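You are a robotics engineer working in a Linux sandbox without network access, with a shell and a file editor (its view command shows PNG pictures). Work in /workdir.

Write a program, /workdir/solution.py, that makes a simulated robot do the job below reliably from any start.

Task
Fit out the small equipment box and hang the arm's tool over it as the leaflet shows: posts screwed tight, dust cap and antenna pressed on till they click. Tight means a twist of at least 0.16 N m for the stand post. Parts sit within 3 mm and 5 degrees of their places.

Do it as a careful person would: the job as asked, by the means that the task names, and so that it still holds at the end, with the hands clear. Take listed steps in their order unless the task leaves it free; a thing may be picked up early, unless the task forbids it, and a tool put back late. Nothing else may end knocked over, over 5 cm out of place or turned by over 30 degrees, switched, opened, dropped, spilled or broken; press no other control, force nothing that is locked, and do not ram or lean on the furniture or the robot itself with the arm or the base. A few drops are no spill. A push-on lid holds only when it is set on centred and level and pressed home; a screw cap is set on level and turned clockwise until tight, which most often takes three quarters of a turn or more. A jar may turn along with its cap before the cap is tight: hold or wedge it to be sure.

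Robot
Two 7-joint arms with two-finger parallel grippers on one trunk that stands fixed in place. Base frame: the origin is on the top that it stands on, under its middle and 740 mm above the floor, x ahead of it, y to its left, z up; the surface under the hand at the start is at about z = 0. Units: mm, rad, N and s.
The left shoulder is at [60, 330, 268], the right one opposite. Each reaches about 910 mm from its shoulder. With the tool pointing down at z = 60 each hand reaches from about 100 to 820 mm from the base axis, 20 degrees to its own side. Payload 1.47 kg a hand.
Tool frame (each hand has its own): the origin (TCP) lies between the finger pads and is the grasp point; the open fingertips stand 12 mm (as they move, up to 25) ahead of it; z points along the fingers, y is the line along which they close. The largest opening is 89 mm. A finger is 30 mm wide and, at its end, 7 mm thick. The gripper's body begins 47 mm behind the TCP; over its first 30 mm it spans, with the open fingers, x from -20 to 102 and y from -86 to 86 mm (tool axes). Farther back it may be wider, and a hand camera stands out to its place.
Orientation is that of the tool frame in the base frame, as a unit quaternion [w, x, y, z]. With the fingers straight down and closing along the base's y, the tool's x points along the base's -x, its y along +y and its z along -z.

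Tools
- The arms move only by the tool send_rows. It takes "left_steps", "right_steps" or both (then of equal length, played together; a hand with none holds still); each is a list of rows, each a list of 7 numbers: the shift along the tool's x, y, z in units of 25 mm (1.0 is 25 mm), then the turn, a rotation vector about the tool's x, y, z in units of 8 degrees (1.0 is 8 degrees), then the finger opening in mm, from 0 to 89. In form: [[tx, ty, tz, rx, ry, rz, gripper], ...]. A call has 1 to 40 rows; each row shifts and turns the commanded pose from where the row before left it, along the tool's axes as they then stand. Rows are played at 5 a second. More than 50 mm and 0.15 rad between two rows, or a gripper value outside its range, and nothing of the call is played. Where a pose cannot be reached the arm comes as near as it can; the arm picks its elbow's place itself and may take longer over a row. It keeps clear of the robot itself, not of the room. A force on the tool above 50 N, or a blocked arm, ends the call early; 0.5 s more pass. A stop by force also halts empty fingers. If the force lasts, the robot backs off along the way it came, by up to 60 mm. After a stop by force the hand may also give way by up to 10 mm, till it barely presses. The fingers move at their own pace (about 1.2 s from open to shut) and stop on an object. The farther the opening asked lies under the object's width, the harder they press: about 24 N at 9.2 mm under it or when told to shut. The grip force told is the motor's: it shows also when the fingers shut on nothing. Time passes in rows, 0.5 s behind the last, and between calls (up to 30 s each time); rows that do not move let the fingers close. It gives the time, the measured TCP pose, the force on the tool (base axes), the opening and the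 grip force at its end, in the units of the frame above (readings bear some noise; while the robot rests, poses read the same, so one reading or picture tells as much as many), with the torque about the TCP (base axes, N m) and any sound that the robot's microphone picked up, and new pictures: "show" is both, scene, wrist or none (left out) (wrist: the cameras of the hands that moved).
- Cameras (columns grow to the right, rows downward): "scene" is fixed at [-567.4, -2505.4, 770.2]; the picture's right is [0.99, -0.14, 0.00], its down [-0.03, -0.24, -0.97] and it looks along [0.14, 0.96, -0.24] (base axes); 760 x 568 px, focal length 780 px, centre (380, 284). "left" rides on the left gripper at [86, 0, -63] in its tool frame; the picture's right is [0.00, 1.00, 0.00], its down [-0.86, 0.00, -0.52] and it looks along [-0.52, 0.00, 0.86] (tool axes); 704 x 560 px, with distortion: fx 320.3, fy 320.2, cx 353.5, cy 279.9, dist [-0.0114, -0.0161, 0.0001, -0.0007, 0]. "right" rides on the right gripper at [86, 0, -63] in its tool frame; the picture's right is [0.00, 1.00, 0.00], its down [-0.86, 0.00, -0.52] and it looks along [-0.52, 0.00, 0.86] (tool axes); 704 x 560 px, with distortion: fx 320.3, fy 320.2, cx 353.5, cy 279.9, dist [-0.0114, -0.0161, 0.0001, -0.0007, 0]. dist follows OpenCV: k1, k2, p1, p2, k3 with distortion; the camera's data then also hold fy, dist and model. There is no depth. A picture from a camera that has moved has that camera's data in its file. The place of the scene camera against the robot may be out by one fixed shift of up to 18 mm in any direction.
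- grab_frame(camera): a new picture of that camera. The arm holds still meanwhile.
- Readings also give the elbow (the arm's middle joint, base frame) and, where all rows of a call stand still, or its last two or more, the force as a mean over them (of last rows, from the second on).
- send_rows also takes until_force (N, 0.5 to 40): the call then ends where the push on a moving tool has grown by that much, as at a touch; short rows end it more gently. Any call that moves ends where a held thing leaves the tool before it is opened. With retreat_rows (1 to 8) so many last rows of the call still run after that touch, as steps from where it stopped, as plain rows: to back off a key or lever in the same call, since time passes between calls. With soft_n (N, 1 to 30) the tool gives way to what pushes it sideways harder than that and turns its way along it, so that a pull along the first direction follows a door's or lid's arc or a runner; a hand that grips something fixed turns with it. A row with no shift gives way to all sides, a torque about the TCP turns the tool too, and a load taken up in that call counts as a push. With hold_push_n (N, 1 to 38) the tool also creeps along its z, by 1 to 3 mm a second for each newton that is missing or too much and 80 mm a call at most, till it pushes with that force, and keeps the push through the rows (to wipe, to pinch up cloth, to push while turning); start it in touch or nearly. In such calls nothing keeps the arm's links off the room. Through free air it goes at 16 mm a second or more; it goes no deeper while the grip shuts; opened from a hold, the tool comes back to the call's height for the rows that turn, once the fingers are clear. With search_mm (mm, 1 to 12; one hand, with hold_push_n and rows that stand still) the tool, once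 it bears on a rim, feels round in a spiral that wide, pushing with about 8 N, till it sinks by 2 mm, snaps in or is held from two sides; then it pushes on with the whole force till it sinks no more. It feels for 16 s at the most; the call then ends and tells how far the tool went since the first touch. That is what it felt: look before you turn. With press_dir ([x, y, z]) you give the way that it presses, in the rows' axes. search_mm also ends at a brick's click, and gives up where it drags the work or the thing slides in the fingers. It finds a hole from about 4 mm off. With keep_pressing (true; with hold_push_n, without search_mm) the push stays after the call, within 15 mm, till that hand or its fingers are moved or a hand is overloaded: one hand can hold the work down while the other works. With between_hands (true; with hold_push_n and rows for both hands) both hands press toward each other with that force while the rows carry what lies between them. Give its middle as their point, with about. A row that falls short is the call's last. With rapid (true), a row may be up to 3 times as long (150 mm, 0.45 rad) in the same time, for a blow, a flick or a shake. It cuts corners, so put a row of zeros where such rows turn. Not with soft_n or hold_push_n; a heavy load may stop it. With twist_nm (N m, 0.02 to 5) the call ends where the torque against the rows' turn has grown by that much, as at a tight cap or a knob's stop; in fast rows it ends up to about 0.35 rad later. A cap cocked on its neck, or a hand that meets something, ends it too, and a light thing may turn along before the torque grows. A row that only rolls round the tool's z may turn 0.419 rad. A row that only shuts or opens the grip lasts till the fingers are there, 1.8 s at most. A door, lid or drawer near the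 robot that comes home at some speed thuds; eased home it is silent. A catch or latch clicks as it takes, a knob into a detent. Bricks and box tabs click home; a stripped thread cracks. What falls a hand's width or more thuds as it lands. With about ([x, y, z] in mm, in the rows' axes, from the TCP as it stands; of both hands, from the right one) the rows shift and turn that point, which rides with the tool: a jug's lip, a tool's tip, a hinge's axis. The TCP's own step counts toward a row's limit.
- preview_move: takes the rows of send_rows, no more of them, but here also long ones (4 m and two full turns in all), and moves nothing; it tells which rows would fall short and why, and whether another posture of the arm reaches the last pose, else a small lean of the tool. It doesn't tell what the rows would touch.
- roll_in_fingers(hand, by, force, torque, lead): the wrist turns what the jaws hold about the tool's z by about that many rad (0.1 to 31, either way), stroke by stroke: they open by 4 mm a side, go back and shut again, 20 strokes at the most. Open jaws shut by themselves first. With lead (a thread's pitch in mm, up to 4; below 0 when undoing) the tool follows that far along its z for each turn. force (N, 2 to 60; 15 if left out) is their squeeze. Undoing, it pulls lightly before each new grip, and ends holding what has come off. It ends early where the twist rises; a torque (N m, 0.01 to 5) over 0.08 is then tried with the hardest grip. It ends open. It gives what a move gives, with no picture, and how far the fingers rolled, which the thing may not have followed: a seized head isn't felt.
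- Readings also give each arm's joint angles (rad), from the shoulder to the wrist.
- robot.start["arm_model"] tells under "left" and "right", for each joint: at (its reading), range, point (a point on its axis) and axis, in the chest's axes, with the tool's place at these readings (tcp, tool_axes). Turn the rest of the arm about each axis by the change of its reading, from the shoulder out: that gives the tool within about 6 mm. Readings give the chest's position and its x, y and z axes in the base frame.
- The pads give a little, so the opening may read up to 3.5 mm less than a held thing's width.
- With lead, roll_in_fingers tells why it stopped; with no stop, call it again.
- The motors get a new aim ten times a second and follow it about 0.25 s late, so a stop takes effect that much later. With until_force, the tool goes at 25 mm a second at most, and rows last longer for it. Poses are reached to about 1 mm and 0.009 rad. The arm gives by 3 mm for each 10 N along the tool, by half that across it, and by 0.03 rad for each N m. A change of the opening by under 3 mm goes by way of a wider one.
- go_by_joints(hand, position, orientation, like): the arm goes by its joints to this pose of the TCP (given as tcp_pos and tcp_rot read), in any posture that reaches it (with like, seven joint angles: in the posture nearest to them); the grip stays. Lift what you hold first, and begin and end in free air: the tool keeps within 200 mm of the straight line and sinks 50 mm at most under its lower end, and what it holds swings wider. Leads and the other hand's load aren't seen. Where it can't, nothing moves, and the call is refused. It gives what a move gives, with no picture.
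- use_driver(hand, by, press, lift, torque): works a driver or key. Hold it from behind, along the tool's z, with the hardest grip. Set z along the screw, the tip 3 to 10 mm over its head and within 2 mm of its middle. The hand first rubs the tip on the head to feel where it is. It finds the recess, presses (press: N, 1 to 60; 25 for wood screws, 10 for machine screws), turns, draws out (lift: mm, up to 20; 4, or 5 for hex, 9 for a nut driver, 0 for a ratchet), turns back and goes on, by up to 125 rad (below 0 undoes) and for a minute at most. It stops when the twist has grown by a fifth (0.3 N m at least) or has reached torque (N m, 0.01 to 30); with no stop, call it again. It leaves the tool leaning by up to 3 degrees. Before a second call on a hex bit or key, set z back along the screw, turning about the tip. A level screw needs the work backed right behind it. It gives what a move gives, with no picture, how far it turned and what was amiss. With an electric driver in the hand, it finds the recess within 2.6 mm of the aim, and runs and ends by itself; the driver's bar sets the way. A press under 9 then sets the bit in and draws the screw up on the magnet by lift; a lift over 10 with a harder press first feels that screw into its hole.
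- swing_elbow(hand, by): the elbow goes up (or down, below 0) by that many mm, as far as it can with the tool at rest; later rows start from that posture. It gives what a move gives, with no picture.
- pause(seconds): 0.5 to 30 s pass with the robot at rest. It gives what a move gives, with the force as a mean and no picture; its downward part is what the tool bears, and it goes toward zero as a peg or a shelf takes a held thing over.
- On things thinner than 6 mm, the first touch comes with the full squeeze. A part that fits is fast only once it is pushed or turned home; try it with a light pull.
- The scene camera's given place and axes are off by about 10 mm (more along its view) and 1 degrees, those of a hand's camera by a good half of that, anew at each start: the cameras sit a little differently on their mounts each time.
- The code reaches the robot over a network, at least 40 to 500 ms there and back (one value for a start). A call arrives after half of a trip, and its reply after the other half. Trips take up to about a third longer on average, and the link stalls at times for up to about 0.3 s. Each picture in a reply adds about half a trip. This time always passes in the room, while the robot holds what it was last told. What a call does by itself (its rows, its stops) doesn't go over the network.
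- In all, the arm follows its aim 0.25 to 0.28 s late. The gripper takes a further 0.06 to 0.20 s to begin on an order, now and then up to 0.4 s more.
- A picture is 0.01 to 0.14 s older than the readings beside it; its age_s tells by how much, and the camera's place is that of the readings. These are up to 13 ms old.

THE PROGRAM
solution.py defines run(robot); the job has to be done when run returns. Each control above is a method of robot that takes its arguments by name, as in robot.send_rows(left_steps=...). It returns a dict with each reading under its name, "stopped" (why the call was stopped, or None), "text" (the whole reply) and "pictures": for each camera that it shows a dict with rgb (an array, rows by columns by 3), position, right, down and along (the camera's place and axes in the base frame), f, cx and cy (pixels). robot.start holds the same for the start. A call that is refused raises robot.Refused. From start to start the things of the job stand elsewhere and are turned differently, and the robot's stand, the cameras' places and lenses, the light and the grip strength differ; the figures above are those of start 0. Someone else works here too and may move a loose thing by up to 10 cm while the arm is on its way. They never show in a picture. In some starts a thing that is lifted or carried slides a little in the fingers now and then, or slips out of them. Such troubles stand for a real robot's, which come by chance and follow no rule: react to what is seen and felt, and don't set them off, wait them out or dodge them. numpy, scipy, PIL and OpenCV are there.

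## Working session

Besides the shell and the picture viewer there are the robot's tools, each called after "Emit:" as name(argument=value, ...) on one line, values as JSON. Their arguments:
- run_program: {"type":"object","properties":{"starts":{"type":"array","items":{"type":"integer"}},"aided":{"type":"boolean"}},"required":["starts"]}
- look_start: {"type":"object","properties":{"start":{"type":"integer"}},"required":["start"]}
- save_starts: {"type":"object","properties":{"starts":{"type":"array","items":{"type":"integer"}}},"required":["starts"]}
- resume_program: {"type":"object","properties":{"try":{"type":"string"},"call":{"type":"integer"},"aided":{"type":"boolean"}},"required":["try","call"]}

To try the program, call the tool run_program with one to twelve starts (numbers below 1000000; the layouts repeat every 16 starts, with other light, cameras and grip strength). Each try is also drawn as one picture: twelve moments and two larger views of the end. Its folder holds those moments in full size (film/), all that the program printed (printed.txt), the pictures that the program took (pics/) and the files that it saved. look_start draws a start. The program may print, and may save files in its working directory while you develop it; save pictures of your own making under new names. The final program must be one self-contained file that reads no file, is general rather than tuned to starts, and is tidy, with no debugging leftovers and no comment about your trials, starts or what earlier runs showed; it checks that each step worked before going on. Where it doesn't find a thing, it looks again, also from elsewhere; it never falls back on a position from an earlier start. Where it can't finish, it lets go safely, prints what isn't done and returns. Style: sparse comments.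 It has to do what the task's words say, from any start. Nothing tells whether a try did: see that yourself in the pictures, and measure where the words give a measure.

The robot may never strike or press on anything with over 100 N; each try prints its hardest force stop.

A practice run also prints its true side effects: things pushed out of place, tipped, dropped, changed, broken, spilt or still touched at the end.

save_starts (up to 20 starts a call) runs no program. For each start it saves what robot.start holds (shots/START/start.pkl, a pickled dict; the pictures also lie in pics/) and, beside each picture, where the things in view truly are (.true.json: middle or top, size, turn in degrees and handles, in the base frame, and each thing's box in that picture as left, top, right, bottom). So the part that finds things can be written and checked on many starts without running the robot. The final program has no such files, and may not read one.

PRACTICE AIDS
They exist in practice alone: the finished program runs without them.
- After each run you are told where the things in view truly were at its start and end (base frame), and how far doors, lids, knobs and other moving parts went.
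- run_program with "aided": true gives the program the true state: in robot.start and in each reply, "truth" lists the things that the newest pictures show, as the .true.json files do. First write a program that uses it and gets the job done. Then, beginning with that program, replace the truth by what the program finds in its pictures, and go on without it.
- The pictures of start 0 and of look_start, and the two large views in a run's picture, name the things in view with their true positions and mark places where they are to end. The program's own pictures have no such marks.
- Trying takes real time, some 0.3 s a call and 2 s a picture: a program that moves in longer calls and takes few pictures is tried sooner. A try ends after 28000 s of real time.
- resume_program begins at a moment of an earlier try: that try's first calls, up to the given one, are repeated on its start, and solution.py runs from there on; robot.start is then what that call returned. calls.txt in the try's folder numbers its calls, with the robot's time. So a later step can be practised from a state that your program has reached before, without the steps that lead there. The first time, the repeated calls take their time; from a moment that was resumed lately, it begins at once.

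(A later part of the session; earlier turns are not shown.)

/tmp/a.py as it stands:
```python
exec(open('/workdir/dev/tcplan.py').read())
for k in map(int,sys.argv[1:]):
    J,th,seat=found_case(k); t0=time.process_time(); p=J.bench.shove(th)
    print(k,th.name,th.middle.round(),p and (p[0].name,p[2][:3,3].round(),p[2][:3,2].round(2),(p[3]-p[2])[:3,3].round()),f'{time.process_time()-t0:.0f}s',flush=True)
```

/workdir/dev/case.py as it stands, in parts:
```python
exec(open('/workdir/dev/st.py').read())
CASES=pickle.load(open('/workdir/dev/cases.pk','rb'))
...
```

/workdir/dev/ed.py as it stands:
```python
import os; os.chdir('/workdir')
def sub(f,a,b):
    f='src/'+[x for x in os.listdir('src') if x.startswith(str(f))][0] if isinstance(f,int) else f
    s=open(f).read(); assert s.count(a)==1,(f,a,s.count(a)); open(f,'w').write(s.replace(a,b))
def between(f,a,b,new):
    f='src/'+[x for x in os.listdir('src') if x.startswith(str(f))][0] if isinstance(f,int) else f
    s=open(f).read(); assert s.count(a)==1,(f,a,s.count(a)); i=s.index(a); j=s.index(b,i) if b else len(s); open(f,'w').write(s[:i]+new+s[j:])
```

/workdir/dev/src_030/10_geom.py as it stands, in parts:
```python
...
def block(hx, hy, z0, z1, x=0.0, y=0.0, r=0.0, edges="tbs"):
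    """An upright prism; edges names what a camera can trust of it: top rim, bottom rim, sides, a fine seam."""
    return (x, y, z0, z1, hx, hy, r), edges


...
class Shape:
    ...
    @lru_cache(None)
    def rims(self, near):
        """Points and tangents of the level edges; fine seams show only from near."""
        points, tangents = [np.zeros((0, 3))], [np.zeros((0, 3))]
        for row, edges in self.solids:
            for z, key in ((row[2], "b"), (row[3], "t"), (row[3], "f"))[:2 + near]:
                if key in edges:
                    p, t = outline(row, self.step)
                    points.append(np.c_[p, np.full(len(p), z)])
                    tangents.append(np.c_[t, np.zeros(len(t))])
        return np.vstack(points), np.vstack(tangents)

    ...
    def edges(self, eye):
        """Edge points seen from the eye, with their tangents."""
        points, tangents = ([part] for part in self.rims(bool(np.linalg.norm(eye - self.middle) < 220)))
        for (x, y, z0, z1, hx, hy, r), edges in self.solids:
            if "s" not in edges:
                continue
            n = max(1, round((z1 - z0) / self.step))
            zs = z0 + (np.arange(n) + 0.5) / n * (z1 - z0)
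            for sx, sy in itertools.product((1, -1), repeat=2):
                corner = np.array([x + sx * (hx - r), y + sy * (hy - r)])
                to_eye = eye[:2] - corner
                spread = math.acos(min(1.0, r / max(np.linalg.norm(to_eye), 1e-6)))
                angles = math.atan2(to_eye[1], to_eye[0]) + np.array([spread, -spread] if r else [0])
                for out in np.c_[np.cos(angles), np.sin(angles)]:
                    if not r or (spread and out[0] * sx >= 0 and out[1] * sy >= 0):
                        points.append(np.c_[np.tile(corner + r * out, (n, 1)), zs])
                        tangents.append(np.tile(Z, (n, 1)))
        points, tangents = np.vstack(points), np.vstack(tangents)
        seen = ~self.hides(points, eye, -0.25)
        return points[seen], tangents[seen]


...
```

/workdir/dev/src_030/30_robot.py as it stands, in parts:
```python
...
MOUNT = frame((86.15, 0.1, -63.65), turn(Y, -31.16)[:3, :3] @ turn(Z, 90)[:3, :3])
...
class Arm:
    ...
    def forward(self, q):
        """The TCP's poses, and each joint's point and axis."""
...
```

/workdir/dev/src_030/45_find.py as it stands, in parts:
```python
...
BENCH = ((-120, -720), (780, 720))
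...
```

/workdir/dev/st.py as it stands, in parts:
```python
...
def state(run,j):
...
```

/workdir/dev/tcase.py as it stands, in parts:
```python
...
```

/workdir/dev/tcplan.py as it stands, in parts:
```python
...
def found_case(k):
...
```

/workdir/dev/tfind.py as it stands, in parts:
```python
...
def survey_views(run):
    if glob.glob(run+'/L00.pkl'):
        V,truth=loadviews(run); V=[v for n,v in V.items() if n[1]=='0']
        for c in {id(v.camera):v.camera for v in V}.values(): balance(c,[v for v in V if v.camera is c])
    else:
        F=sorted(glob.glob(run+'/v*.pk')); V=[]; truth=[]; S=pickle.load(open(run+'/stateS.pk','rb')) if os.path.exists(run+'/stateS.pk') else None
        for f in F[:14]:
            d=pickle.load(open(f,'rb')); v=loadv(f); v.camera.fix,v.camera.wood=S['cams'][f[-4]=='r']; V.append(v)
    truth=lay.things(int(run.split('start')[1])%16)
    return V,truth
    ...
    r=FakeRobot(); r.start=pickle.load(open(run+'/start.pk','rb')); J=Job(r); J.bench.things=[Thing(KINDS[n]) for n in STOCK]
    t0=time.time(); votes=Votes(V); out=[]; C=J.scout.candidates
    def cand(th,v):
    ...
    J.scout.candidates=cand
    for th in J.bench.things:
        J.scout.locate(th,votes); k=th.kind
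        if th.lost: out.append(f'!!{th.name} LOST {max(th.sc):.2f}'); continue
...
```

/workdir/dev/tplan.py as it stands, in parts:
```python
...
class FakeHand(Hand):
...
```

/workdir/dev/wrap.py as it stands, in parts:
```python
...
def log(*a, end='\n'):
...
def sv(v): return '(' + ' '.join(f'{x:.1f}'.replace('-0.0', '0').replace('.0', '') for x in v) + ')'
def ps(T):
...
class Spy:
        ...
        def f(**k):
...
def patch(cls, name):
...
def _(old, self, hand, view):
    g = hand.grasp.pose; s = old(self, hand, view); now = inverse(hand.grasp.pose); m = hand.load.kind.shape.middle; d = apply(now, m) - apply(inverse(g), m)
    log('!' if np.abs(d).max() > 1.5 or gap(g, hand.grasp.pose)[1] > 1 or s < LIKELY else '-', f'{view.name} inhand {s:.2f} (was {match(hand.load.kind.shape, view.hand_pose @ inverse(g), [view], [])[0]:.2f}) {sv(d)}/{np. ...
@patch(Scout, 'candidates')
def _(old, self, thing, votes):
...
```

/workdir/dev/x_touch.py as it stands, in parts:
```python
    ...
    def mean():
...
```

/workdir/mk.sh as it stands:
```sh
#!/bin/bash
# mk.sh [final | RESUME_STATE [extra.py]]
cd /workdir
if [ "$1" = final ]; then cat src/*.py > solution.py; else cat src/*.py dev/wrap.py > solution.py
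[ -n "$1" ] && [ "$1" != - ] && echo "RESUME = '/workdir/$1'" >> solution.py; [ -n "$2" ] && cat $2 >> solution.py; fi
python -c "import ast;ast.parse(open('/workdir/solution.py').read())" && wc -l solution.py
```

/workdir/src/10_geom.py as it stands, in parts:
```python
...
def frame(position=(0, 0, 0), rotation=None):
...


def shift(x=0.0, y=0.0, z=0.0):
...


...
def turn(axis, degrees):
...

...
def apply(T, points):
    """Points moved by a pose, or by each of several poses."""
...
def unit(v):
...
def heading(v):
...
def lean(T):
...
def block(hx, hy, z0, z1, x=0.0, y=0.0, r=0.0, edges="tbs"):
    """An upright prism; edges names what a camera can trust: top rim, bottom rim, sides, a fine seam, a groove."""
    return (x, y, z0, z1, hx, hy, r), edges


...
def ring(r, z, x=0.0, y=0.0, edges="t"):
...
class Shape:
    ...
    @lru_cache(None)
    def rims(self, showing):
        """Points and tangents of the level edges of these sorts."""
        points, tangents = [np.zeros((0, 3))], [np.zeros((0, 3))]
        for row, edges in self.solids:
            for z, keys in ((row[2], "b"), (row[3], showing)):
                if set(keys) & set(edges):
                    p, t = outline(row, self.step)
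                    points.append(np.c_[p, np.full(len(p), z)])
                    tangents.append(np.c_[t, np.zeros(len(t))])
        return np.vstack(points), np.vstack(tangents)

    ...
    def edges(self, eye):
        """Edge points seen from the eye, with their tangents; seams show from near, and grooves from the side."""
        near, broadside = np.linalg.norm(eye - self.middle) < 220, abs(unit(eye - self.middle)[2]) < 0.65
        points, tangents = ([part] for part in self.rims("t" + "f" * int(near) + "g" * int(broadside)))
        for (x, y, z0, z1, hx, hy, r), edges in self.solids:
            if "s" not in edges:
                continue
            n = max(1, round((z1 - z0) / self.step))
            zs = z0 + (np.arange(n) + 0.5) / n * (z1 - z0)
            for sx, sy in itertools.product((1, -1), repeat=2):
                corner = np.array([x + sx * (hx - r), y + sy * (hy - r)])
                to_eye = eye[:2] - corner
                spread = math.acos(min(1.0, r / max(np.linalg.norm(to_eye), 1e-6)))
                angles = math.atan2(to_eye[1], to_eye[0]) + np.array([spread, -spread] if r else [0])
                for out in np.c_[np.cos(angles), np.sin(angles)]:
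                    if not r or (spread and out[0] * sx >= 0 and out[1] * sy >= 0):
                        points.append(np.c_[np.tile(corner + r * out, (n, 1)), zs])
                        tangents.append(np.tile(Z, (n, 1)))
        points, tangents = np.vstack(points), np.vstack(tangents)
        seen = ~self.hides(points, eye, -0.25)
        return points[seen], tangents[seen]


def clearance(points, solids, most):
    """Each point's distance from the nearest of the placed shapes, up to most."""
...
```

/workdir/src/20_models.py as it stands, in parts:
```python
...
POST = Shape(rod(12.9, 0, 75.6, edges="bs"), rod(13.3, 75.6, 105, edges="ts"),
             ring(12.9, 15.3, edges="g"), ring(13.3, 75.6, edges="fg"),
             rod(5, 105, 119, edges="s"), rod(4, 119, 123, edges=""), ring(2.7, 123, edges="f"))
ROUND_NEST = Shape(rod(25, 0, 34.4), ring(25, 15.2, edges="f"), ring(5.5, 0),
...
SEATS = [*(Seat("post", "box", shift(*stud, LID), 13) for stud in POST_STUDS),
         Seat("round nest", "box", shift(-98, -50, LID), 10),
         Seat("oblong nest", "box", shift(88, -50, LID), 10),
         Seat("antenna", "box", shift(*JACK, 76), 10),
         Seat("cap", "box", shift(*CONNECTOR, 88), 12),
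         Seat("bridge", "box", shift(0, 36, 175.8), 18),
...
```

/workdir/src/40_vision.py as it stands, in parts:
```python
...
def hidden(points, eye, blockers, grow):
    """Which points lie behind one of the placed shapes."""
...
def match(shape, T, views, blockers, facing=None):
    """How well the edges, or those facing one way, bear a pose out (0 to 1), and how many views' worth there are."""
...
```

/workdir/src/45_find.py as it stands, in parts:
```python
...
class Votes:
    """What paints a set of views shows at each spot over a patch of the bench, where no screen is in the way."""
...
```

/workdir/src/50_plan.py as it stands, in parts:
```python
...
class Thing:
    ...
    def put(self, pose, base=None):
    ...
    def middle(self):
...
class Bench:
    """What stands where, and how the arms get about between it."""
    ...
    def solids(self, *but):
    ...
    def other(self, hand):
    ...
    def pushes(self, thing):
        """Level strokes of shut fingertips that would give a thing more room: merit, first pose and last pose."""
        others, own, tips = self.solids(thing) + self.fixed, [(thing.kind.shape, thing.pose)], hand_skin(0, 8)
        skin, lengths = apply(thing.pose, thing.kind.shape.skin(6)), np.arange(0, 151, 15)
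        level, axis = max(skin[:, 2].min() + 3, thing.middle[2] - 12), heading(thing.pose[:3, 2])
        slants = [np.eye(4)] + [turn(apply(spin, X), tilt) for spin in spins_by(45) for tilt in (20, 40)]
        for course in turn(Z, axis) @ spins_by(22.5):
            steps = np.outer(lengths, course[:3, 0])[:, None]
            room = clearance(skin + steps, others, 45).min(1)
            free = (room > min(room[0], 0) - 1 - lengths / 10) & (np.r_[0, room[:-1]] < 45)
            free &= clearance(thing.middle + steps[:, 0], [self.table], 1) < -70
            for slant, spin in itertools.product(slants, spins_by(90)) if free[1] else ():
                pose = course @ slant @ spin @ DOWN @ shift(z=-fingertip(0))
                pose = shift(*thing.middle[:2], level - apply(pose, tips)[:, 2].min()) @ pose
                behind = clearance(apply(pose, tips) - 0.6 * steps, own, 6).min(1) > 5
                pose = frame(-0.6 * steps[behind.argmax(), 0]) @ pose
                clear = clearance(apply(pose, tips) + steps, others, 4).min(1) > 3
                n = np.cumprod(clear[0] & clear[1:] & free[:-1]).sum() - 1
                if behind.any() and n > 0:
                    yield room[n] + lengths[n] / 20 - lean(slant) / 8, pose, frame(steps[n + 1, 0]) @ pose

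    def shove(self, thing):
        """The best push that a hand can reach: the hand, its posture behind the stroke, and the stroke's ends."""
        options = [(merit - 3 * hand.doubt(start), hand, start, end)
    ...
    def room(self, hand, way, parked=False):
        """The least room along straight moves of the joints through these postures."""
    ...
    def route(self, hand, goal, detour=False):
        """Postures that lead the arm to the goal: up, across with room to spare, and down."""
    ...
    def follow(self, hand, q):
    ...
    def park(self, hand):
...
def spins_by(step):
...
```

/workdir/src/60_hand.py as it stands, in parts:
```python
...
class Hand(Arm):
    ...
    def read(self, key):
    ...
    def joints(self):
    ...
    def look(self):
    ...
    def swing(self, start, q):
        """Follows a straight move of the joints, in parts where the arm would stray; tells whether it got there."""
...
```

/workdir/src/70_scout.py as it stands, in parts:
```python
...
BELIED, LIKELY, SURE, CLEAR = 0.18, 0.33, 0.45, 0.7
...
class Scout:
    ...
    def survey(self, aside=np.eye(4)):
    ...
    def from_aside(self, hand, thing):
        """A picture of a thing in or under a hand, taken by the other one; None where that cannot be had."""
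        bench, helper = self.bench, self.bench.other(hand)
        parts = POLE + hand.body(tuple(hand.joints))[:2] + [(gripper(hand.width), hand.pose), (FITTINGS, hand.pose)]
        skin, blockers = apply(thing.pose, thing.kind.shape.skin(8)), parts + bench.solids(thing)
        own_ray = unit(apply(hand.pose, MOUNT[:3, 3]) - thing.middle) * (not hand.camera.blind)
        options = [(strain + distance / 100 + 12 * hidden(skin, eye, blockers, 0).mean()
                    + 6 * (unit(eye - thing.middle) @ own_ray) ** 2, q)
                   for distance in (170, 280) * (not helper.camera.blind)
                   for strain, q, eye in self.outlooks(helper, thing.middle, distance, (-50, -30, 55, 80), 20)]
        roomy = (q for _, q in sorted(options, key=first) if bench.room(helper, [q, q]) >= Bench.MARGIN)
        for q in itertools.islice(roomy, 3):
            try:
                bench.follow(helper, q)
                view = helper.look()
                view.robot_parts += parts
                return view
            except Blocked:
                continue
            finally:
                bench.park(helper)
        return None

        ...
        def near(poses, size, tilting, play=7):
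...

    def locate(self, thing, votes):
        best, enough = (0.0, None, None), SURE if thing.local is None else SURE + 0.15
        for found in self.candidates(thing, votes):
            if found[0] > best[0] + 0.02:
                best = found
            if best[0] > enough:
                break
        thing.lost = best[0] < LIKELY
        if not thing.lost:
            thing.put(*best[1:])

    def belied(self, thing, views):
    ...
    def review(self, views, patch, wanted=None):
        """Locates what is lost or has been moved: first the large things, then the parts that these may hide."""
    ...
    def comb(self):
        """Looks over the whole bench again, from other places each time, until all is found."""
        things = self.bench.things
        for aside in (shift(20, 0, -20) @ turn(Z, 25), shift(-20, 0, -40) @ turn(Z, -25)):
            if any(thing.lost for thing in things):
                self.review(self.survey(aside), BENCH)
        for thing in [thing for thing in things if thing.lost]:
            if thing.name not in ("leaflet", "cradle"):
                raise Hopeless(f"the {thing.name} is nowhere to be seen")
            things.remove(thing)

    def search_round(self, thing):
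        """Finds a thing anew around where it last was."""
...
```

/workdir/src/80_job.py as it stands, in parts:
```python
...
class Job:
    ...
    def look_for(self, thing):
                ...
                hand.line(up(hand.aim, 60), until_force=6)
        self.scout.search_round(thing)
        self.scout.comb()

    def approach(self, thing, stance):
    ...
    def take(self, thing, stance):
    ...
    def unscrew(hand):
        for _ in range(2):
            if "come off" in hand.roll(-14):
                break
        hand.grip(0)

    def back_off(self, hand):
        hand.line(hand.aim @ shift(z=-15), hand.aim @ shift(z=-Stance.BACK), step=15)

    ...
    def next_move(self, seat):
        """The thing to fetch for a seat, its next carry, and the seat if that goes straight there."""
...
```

```bash
cd /workdir; export OMP_NUM_THREADS=1 OPENBLAS_NUM_THREADS=1; cat > /tmp/e.py <<'E'
exec(open('/workdir/dev/ed.py').read())
sub(10,'''what a camera can trust: top rim, bottom rim, sides, a fine seam, a groove."""''','''what a camera can trust of it: top rim, bottom rim, sides, a fine seam."""''')
between(10,'''    def rims(self''','''                    p, t = outline''','''    def rims(self, near):
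        """Points and tangents of the level edges; fine seams show only from near."""
        points, tangents = [np.zeros((0, 3))], [np.zeros((0, 3))]
        for row, edges in self.solids:
            for z, key in ((row[2], "b"), (row[3], "t"), (row[3], "f"))[:2 + near]:
                if key in edges:
''')
between(10,'''        """Edge points seen from the eye''','''        for (x, y, z0''','''        """Edge points seen from the eye, with their tangents."""
        points, tangents = ([part] for part in self.rims(bool(np.linalg.norm(eye - self.middle) < 220)))
''')
sub(20,'''             ring(12.9, 15.3, edges="g"), ring(13.3, 75.6, edges="fg"),
''','')
sub(50,'''            for slant, spin in itertools.product(slants, spins_by(90)) if free[1] else ():
                pose = course @ slant @ spin''','''            for slant, spin, side in itertools.product(slants, spins_by(90), (0, -12, 12)) if free[1] else ():
                pose = course @ shift(0, side) @ slant @ spin''')
sub(50,'''                behind = clearance(apply(pose, tips) - 0.6 * steps, own, 6).min(1) > 5
                pose = frame(-0.6 * steps[behind.argmax(), 0]) @ pose
                clear = clearance(apply(pose, tips) + steps, others, 4).min(1) > 3
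                n = np.cumprod(clear[0] & clear[1:] & free[:-1]).sum() - 1
                if behind.any() and n > 0:
                    yield room[n] + lengths[n] / 20 - lean(slant) / 8, pose, frame(steps[n + 1, 0]) @ pose
''','''                behind = clearance(apply(pose, tips) - 0.6 * steps, own, 6).min(1)
                pose = frame(-0.6 * steps[(behind > 5).argmax(), 0]) @ pose
                if behind[0] < -1 and behind[-1] > 5 and clearance(apply(pose, tips), others, 3).min() > 2:
                    clear = clearance(apply(pose, tips) + steps[1:], others, 3).min(1) > 2
                    n = np.cumprod(clear & free[:-1]).sum() - 1
                    if n > 0:
                        merit = room[n] + lengths[n] / 20 - lean(slant) / 8 - abs(side) / 2
                        yield merit, pose, frame(steps[n + 1, 0]) @ pose
''')
sub(80,'''        self.scout.search_round(thing)
        self.scout.comb()
''','''        for _ in range(2):
            before = thing.middle
            self.scout.search_round(thing)
            self.scout.comb()
            if np.hypot(*(thing.middle - before)[:2]) < 140:
                break
''')
E
python /tmp/e.py; (python dev/tcase.py 0 35 36 85 23 83 > /tmp/f0.log 2>&1 &) ; python dev/tcase.py 0 58 60 > /tmp/f1.log 2>&1;  python /tmp/a.py 41 44 72 54 58 60; while pgrep -f tcase.py >/dev/null; do sleep 3; done; sort -n /tmp/f0.log /tmp/f1.log
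```

```text
41 oblong nest [ 344. -231.   48.] ('left', array([ 372., -196.,   60.]), array([ 0., -0., -1.]), array([ -93., -118.,    0.])) 8s
44 antenna [ 437. -184.    6.] None 4s
72 pin [ 57. -19.   8.] ('left', array([ 67., -50.,  32.]), array([-0.5 ,  0.41, -0.77]), array([28., 35.,  0.])) 6s
54 round nest [ 127. -258.   25.] ('right', array([ 183., -265.,   36.]), array([-0.25, -0.59, -0.77]), array([-138.,   58.,    0.])) 8s
23 post 90 ok -0 2 5 47* 21 7 23 5 10 35s
35 post 90 ok 2 2 50* 12 9 37* 6 6 35s
36 post 90 ok -0 6 38* 7 13 22 16 10 35s
58 post 90 WRONG [ 519.13 -278.1    14.81] l90 1 4 3 42 11 7 52 7 14 32s
60 post 90 MISS 1 2 1 28* 5 10 21 10 25 35s
83 post 90 ok 1 12 5 55* 9 8 53* 10 8 30s
85 post 90 ok 1 3 55* 5 11 45 5 5 33sTraceback (most recent call last):
  File "/tmp/a.py", line 3, in <module>
    J,th,seat=found_case(k); t0=time.process_time(); p=J.bench.shove(th)
              ~~~~~~~~~~^^^
  File "<string>", line 3, in found_case
FileNotFoundError: [Errno 2] No such file or directory: '/workdir/dev/found/58.pk'
```

```bash
cd /workdir; export OMP_NUM_THREADS=1 OPENBLAS_NUM_THREADS=1; cat > /tmp/e.py <<'E'
exec(open('/workdir/dev/ed.py').read())
sub(80,'''            self.scout.search_round(thing)
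            self.scout.comb()
            if np.hypot(*(thing.middle - before)[:2]) < 140:
                break
''','''            self.scout.search_round(thing)
            if not thing.lost and np.hypot(*(thing.middle - before)[:2]) < 140:
                break
        self.scout.comb()
''')
sub(70,'''        thing.lost = best[0] < LIKELY
        if not thing.lost:
            thing.put(*best[1:])
''','''        if best[0]:
            thing.put(*best[1:])
        thing.lost = best[0] < LIKELY
''')
sub(70,'''    def locate(self, thing, votes):
''','''    def locate(self, thing, votes):
        """Puts a thing where it most likely is; if that is only a hunch, it still counts as lost."""
''')
sub(70,'''                self.review(self.survey(aside), BENCH)
''','''                self.review(self.survey(aside), BENCH)
            for thing in things:
                if thing.lost and thing.local is not None:
                    self.search_round(thing)
''')
E
python /tmp/e.py; cat > /tmp/b.py <<'E'
exec(open('/workdir/dev/tcplan.py').read())
J,th,seat=found_case(44); B=J.bench; O=B.solids(th)+B.fixed
skin=apply(th.pose,th.kind.shape.skin(6)); L=np.arange(0,151,15)
for c in turn(Z,heading(th.pose[:3,2]))@spins_by(22.5):
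    r=clearance(skin+np.outer(L,c[:3,0])[:,None],O,45).min(1)
    if r[1]>-4: print(round(heading(c[:3,0])),r.round())
P=sorted(B.pushes(th),key=first,reverse=True); print(len(P),[(round(p[0]),p[1][:3,3].round(),(p[2]-p[1])[:2,3].round()) for p in P[:5]])
for t in B.things: print(t.name,t.middle.round(),round(heading(t.pose[:3,0])),end='; ')
E
python /tmp/b.py
```

```text
-11 [  1.  -0.  -2.  -3. -13. -20. -27. -34. -39. -39. -40.]
12 [  1.   5.   6.  -4. -14. -21. -28. -35. -43. -50. -54.]
34 [  1.  11.   9.  -1. -10. -17. -23. -29. -36. -42. -49.]
57 [  1.  13.   1. -12. -17. -17. -15. -17. -21. -26. -30.]
79 [  1.  11.  -4. -15. -17. -17. -17. -17. -17. -17. -17.]
102 [  1.  11.  -4. -15. -17. -17. -17. -17. -17. -17. -17.]
124 [  1.  11.   1. -11. -17. -17. -17. -17. -17. -17. -17.]
147 [  1.   6.   9.   1.  -7. -14. -17. -17. -17. -16. -15.]
169 [1. 1. 2. 3. 4. 5. 6. 6. 5. 5. 5.]
0 []
box [360.  10.  50.] -90; leaflet [645. -39.  99.] -84; peg block [ 391. -246.   19.] -96; cradle [339. 370.  53.] 90; post [396.  95. 131.] -135; post [396. -75. 131.] -150; antenna [ 437. -184.    6.] 79; bridge [390. 253.   6.] 1; tool [203. 426.  65.] 74; round nest [310. 108.  97.] -135; oblong nest [ 344. -231.   48.] 142; cap [101. 229.  10.] 0; pin [160. -25.   8.] -12; pin [ 370. -420.    8.] -135; 
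```

```bash
cd /workdir; export OMP_NUM_THREADS=1 OPENBLAS_NUM_THREADS=1; cat > /tmp/e.py <<'E'
exec(open('/workdir/dev/ed.py').read())
sub(50,'spins_by(90), (0, -12, 12))','spins_by(90), range(-14, 15, 7))')
sub(50,'behind[0] < -1 and','behind[0] < 0 and')
sub('dev/wrap.py','''@patch(Scout, 'candidates')''','''@patch(Scout, 'from_aside')
def _(old, self, hand, thing):
    t = time.process_time(); v = old(self, hand, thing)
    log('-' if v else '!', f'aside {thing.name}', v and f'{v.name} from {sv(v.eye - thing.middle)} shown {match(thing.kind.shape, thing.pose, [v], self.bench.solids(thing))[1]:.2f}', f'{time.process_time()-t:.0f}s'); return v
@patch(Bench, 'shove')
def _(old, self, thing):
    p = old(self, thing); log('+', 'SHOVE', thing.name, p and f'{p[0].name} {ps(p[2])} by {sv((p[3]-p[2])[:3,3])}'); return p
@patch(Scout, 'candidates')''')
sub('dev/wrap.py',"f'{view.name} inhand {s:.2f}","f'{view.name} inhand{\"2\" * (hand.link.robot.pics > int(view.name[:3]))} {s:.2f}")
sub('dev/tfind.py',"v.camera.fix,v.camera.wood=S['cams'][f[-4]=='r']","v.camera.fix,v.camera.wood=S['cams'][f[-4]=='r'][:2]")
sub('dev/tfind.py',"t0=time.time(); votes=Votes(V);","t0=time.time();")
sub('dev/tfind.py',"""    for th in J.bench.things:
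        J.scout.locate(th,votes); k=th.kind""","""    J.scout.review(V,BENCH)
    for th in J.bench.things:
        k=th.kind""")
E
python /tmp/e.py; (python dev/tfind.py 0 2 4 6 8 10 12 14 > /tmp/f0.log 2>&1 &) ; python /tmp/a.py 44; python dev/tfind.py 1 3 5 7 11 13 15; while pgrep -f tfind.py >/dev/null; do sleep 3; done; cat /tmp/f0.log
```

```text
44 antenna [ 437. -184.    6.] ('left', array([ 503., -182.,   27.]), array([ 0.34, -0.06, -0.94]), array([-44.,   8.,   0.])) 6s
1 box 66 lea 59 peg 70 cra 75 pos 56 pos 58 ant 72 bri 86 too 67 rou 73 obl 62 cap 82 pin 59 pin 57 27
3 box 68 lea 60 peg 72 cra 76 pos 59 pos 61 ant 71 bri 86 too 69 rou 74 obl 64 cap 81 pin 64 pin 58 25
5 box 66 lea 59 peg 73 cra 74 pos 60 pos 59 ant 69 bri 83 too 72 rou 75 obl 66 cap 82 pin 60 pin 58 23
7 box 66 lea 57 peg 69 cra 76 pos 59 pos 54 ant 68 bri 87 too 71 rou 74 obl 64 cap 81 pin 59 pin 58 22
11 box 66 lea 60 peg 71 cra 77 pos 57 pos 61 ant 70 bri 88 too 69 rou 73 obl 60 cap 84 pin 59 pin 56 30
13 box 65 lea 53 peg 70 cra 74 pos 60 pos 60 ant 69 bri 86 too 70 rou 69 obl 65 cap 84 pin 58 pin 57 28
15 box 66 lea 61 peg 70 cra 72 pos 59 pos 58 ant 67 bri 86 too 70 rou 74 obl 65 cap 82 pin 59 pin 56 25
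0 box 66 lea 63 peg 69 cra 76 pos 61 pos 58 ant 70 bri 86 too 68 rou 76 obl 67 cap 85 pin 60 pin 59 27
2 box 67 lea 58 peg 72 cra 73 pos 59 pos 56 ant 72 bri 85 too 66 rou 75 obl 63 cap 83 pin 58 pin 57 24
4 box 66 lea 61 peg 71 cra 72 pos 62 pos 56 ant 69 bri 84 too 67 rou 73 obl 64 cap 82 pin 58 pin 57!!252/30 23
6 box 65 lea 56 peg 68 cra 67 pos 59 pos 57 ant 66 bri 85 too 50 rou 69 obl 61 cap 80 pin 56!!351/32 pin 58 35
8 box 68 lea 65 peg 70 cra 76 pos 60 pos 52 ant 69 bri 86 too 71 rou 73 obl 61 cap 83 pin 58 pin 58 22
10 box 67 lea 58 peg 74 cra 75 pos 59 pos 56 ant 70 bri 87 too 72 rou 74 obl 68 cap 85 pin 55 pin 62 28
12 box 67 lea 62 peg 72 cra 77 pos 58 pos 58 ant 69 bri 86 too 72 rou 71 obl 64 cap 86 pin 62!!180/94 pin 59 28
14 box 68 lea 59 peg 71 cra 77 pos 60 pos 55 ant 70 bri 87 too 71 rou 72 obl 67 cap 83 pin 62 pin 55 26
```

```bash
cd /workdir; export OMP_NUM_THREADS=1 OPENBLAS_NUM_THREADS=1; cat > /tmp/b.py <<'E'
exec(open('/workdir/dev/st.py').read())
import types
for run,j in (('028_start43',0),('028_start43',4),('028_start43',5),('028_start43',7),('028_start43',8),('028_start47',1),('028_start47',4),('027_start41',0),('027_start41',9)):
    J=state(run,j); B=J.bench; seat=SEATS[j]; th,p,s=J.next_move(seat); h=p.take.hand; o=B.other(h)
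    FakeHand.pose=property(lambda s:s.forward(s.joints[None])[0][0])
    got=[]; B.follow=lambda hand,q:(got.append(B.route(hand,q)),setattr(hand,'joints',q))
    o.look=lambda:types.SimpleNamespace(robot_parts=[],eye=apply(o.pose,MOUNT[:3,3])); out=[]
    for q,held in ((p.take.behind,0),(p.leave.above,1)):
        h.joints=q; h.width=p.take.grasp.width
        if held: h.load,h.grasp=th,p.take.grasp; th.put(h.load_pose)
        t=time.time(); v=J.scout.from_aside(h,th)
        out.append((v and ((v.eye-th.middle).round(), round(hidden(apply(th.pose,th.kind.shape.skin(8)),v.eye,v.robot_parts+B.solids(th),0).mean(),2),round(unit(v.eye-th.middle)@unit(apply(h.pose,MOUNT[:3,3])-th.middle),2)),round(time.time()-t)))
    print(run,th.name,h.name,*out,[g and len(g) for g in got])
E
python /tmp/b.py 2>&1 | sed 's/np.float64//g;s/array//g'; ./mk.sh
```

```text
028_start43 post left ((([-204.,  171.,   46.]), (0.13), (-0.25)), 3) ((([-250.,   91.,   46.]), (0.13), (-0.45)), 9) [7, 7, 8, 7]
028_start43 antenna left ((([-204.,  171.,   46.]), (0.07), (-0.22)), 4) ((([-158.,  133.,  175.]), (0.29), (-0.02)), 18) [6, 7, None, 7]
028_start43 cap right ((([330., 120., 117.]), (0.0), (0.18)), 0) ((([175., 304., 117.]), (0.23), (0.95)), 1) [2, 2, 2, 2]
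028_start43 tool left ((([  41., -231.,  134.]), (0.0), (0.15)), 1) ((([ 133., -231.,   46.]), (0.18), (0.1)), 1) [3, 3, 2, 2]
028_start43 pin left ((([ 175., -304.,  117.]), (0.0), (0.09)), 0) ((([-221.,  -80.,  134.]), (0.2), (-0.04)), 0) [2, 2, 2, 2]
Traceback (most recent call last):
  File "/tmp/b.py", line 4, in <module>
    J=state(run,j); B=J.bench; seat=SEATS[j]; th,p,s=J.next_move(seat); h=p.take.hand; o=B.other(h)
                                                                          ^^^^^^
AttributeError: 'NoneType' object has no attribute 'take'
2203 solution.py
```

```bash
cd /workdir; export OMP_NUM_THREADS=1 OPENBLAS_NUM_THREADS=1; cat > /tmp/e.py <<'E'
exec(open('/workdir/dev/ed.py').read())
sub(70,'''        roomy = (q for _, q in sorted(options, key=first) if bench.room(helper, [q, q]) >= Bench.MARGIN)
''','''        need = min(bench.room(helper, [helper.joints] * 2), Bench.MARGIN) - 3
        roomy = (q for _, q in sorted(options, key=first) if bench.room(helper, [helper.joints, q]) >= need)
''')
sub(70,'''                bench.follow(helper, q)
                view = helper.look()
                view.robot_parts += parts
                return view
            except Blocked:
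                continue
            finally:
                bench.park(helper)
''','''                if helper.swing(helper.joints, q):
                    view = helper.look()
                    view.robot_parts += parts
                    return view
            finally:
                helper.swing(helper.joints, helper.parked)
''')
E
python /tmp/e.py; sed -i "s/('028_start47',1),//; s/B.follow=lambda hand,q:(got.append(B.route(hand,q)),setattr(hand,'joints',q))/o.swing=lambda a,q:[setattr(o,'joints',q)]/" /tmp/b.py; python /tmp/b.py 2>&1 | sed 's/np.float64//g;s/array//g'; ./mk.sh
```

```text
028_start43 post left ((([ 133., -231.,   46.]), (0.08), (0.58)), 1) ((([ 175., -304.,  117.]), (0.1), (0.83)), 1) []
028_start43 antenna left ((([ -46., -262.,   46.]), (0.08), (0.54)), 1) ((([ 175., -304.,  117.]), (0.0), (0.88)), 1) []
028_start43 cap right ((([330., 120., 117.]), (0.0), (0.18)), 0) ((([175., 304., 117.]), (0.23), (0.95)), 1) []
028_start43 tool left ((([  50., -285.,  230.]), (0.0), (0.26)), 1) ((([ 133., -231.,   46.]), (0.18), (0.1)), 1) []
028_start43 pin left ((([ 175., -304.,  117.]), (0.0), (0.09)), 0) ((([-221.,  -80.,  134.]), (0.2), (-0.04)), 0) []
028_start47 antenna left ((([  46., -262.,   46.]), (0.08), (0.38)), 1) ((([ -46., -262.,   46.]), (0.53), (0.51)), 1) []
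027_start41 post right ((([ 36., 203., 175.]), (0.08), (0.53)), 1) ((([-330.,  120.,  117.]), (0.34), (-0.16)), 1) []
027_start41 pin right ((([145., 251., 230.]), (0.0), (0.64)), 1) ((([351.,  -0., 117.]), (0.0), (0.82)), 2) []
2202 solution.py
```

```bash
cd /workdir; export OMP_NUM_THREADS=1 OPENBLAS_NUM_THREADS=1; cat > /tmp/e.py <<'E'
exec(open('/workdir/dev/ed.py').read())
sub(70,'+ 6 * (unit(eye - thing.middle) @ own_ray) ** 2, q)','+ 14 * (unit(eye - thing.middle) @ own_ray) ** 4, q)')
sub(70,'for distance in (170, 280) *','for distance in (170, 260, 370) *')
sub(70,'(-50, -30, 55, 80), 20)','(-55, -35, 55, 80, 100), 20)')
E
python /tmp/e.py; python /tmp/b.py 2>&1 | sed 's/np.float64//g;s/array//g'; ./mk.sh
```

```text
028_start43 post left ((([ 135., -233.,   22.]), (0.08), (0.5)), 1) ((([  59., -338.,   74.]), (0.21), (0.68)), 2) []
028_start43 antenna left ((([ -47., -265.,   22.]), (0.08), (0.47)), 1) ((([ 172., -297.,   74.]), (0.0), (0.82)), 2) []
028_start43 cap right ((([228., 191., 187.]), (0.0), (0.15)), 1) ((([ 60., 338.,  74.]), (0.04), (0.95)), 2) []
028_start43 tool left ((([  52., -293.,  187.]), (0.0), (0.18)), 1) ((([  47., -265.,   22.]), (0.14), (0.32)), 2) []
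028_start43 pin left ((([ 172., -297.,   74.]), (0.0), (-0.01)), 1) ((([-180., -312.,  277.]), (0.0), (-0.02)), 1) []
028_start47 antenna left ((([  47., -265.,   22.]), (0.08), (0.3)), 1) ((([ -47., -265.,   22.]), (0.53), (0.45)), 2) []
027_start41 post right ((([ 51., 291., 190.]), (0.08), (0.43)), 1) ((([ 47., 265.,  22.]), (0.33), (0.48)), 2) []
027_start41 pin right ((([ 52., 293., 187.]), (0.0), (0.47)), 1) ((([269.,  -0.,  22.]), (0.0), (0.67)), 1) []
2202 solution.py
```

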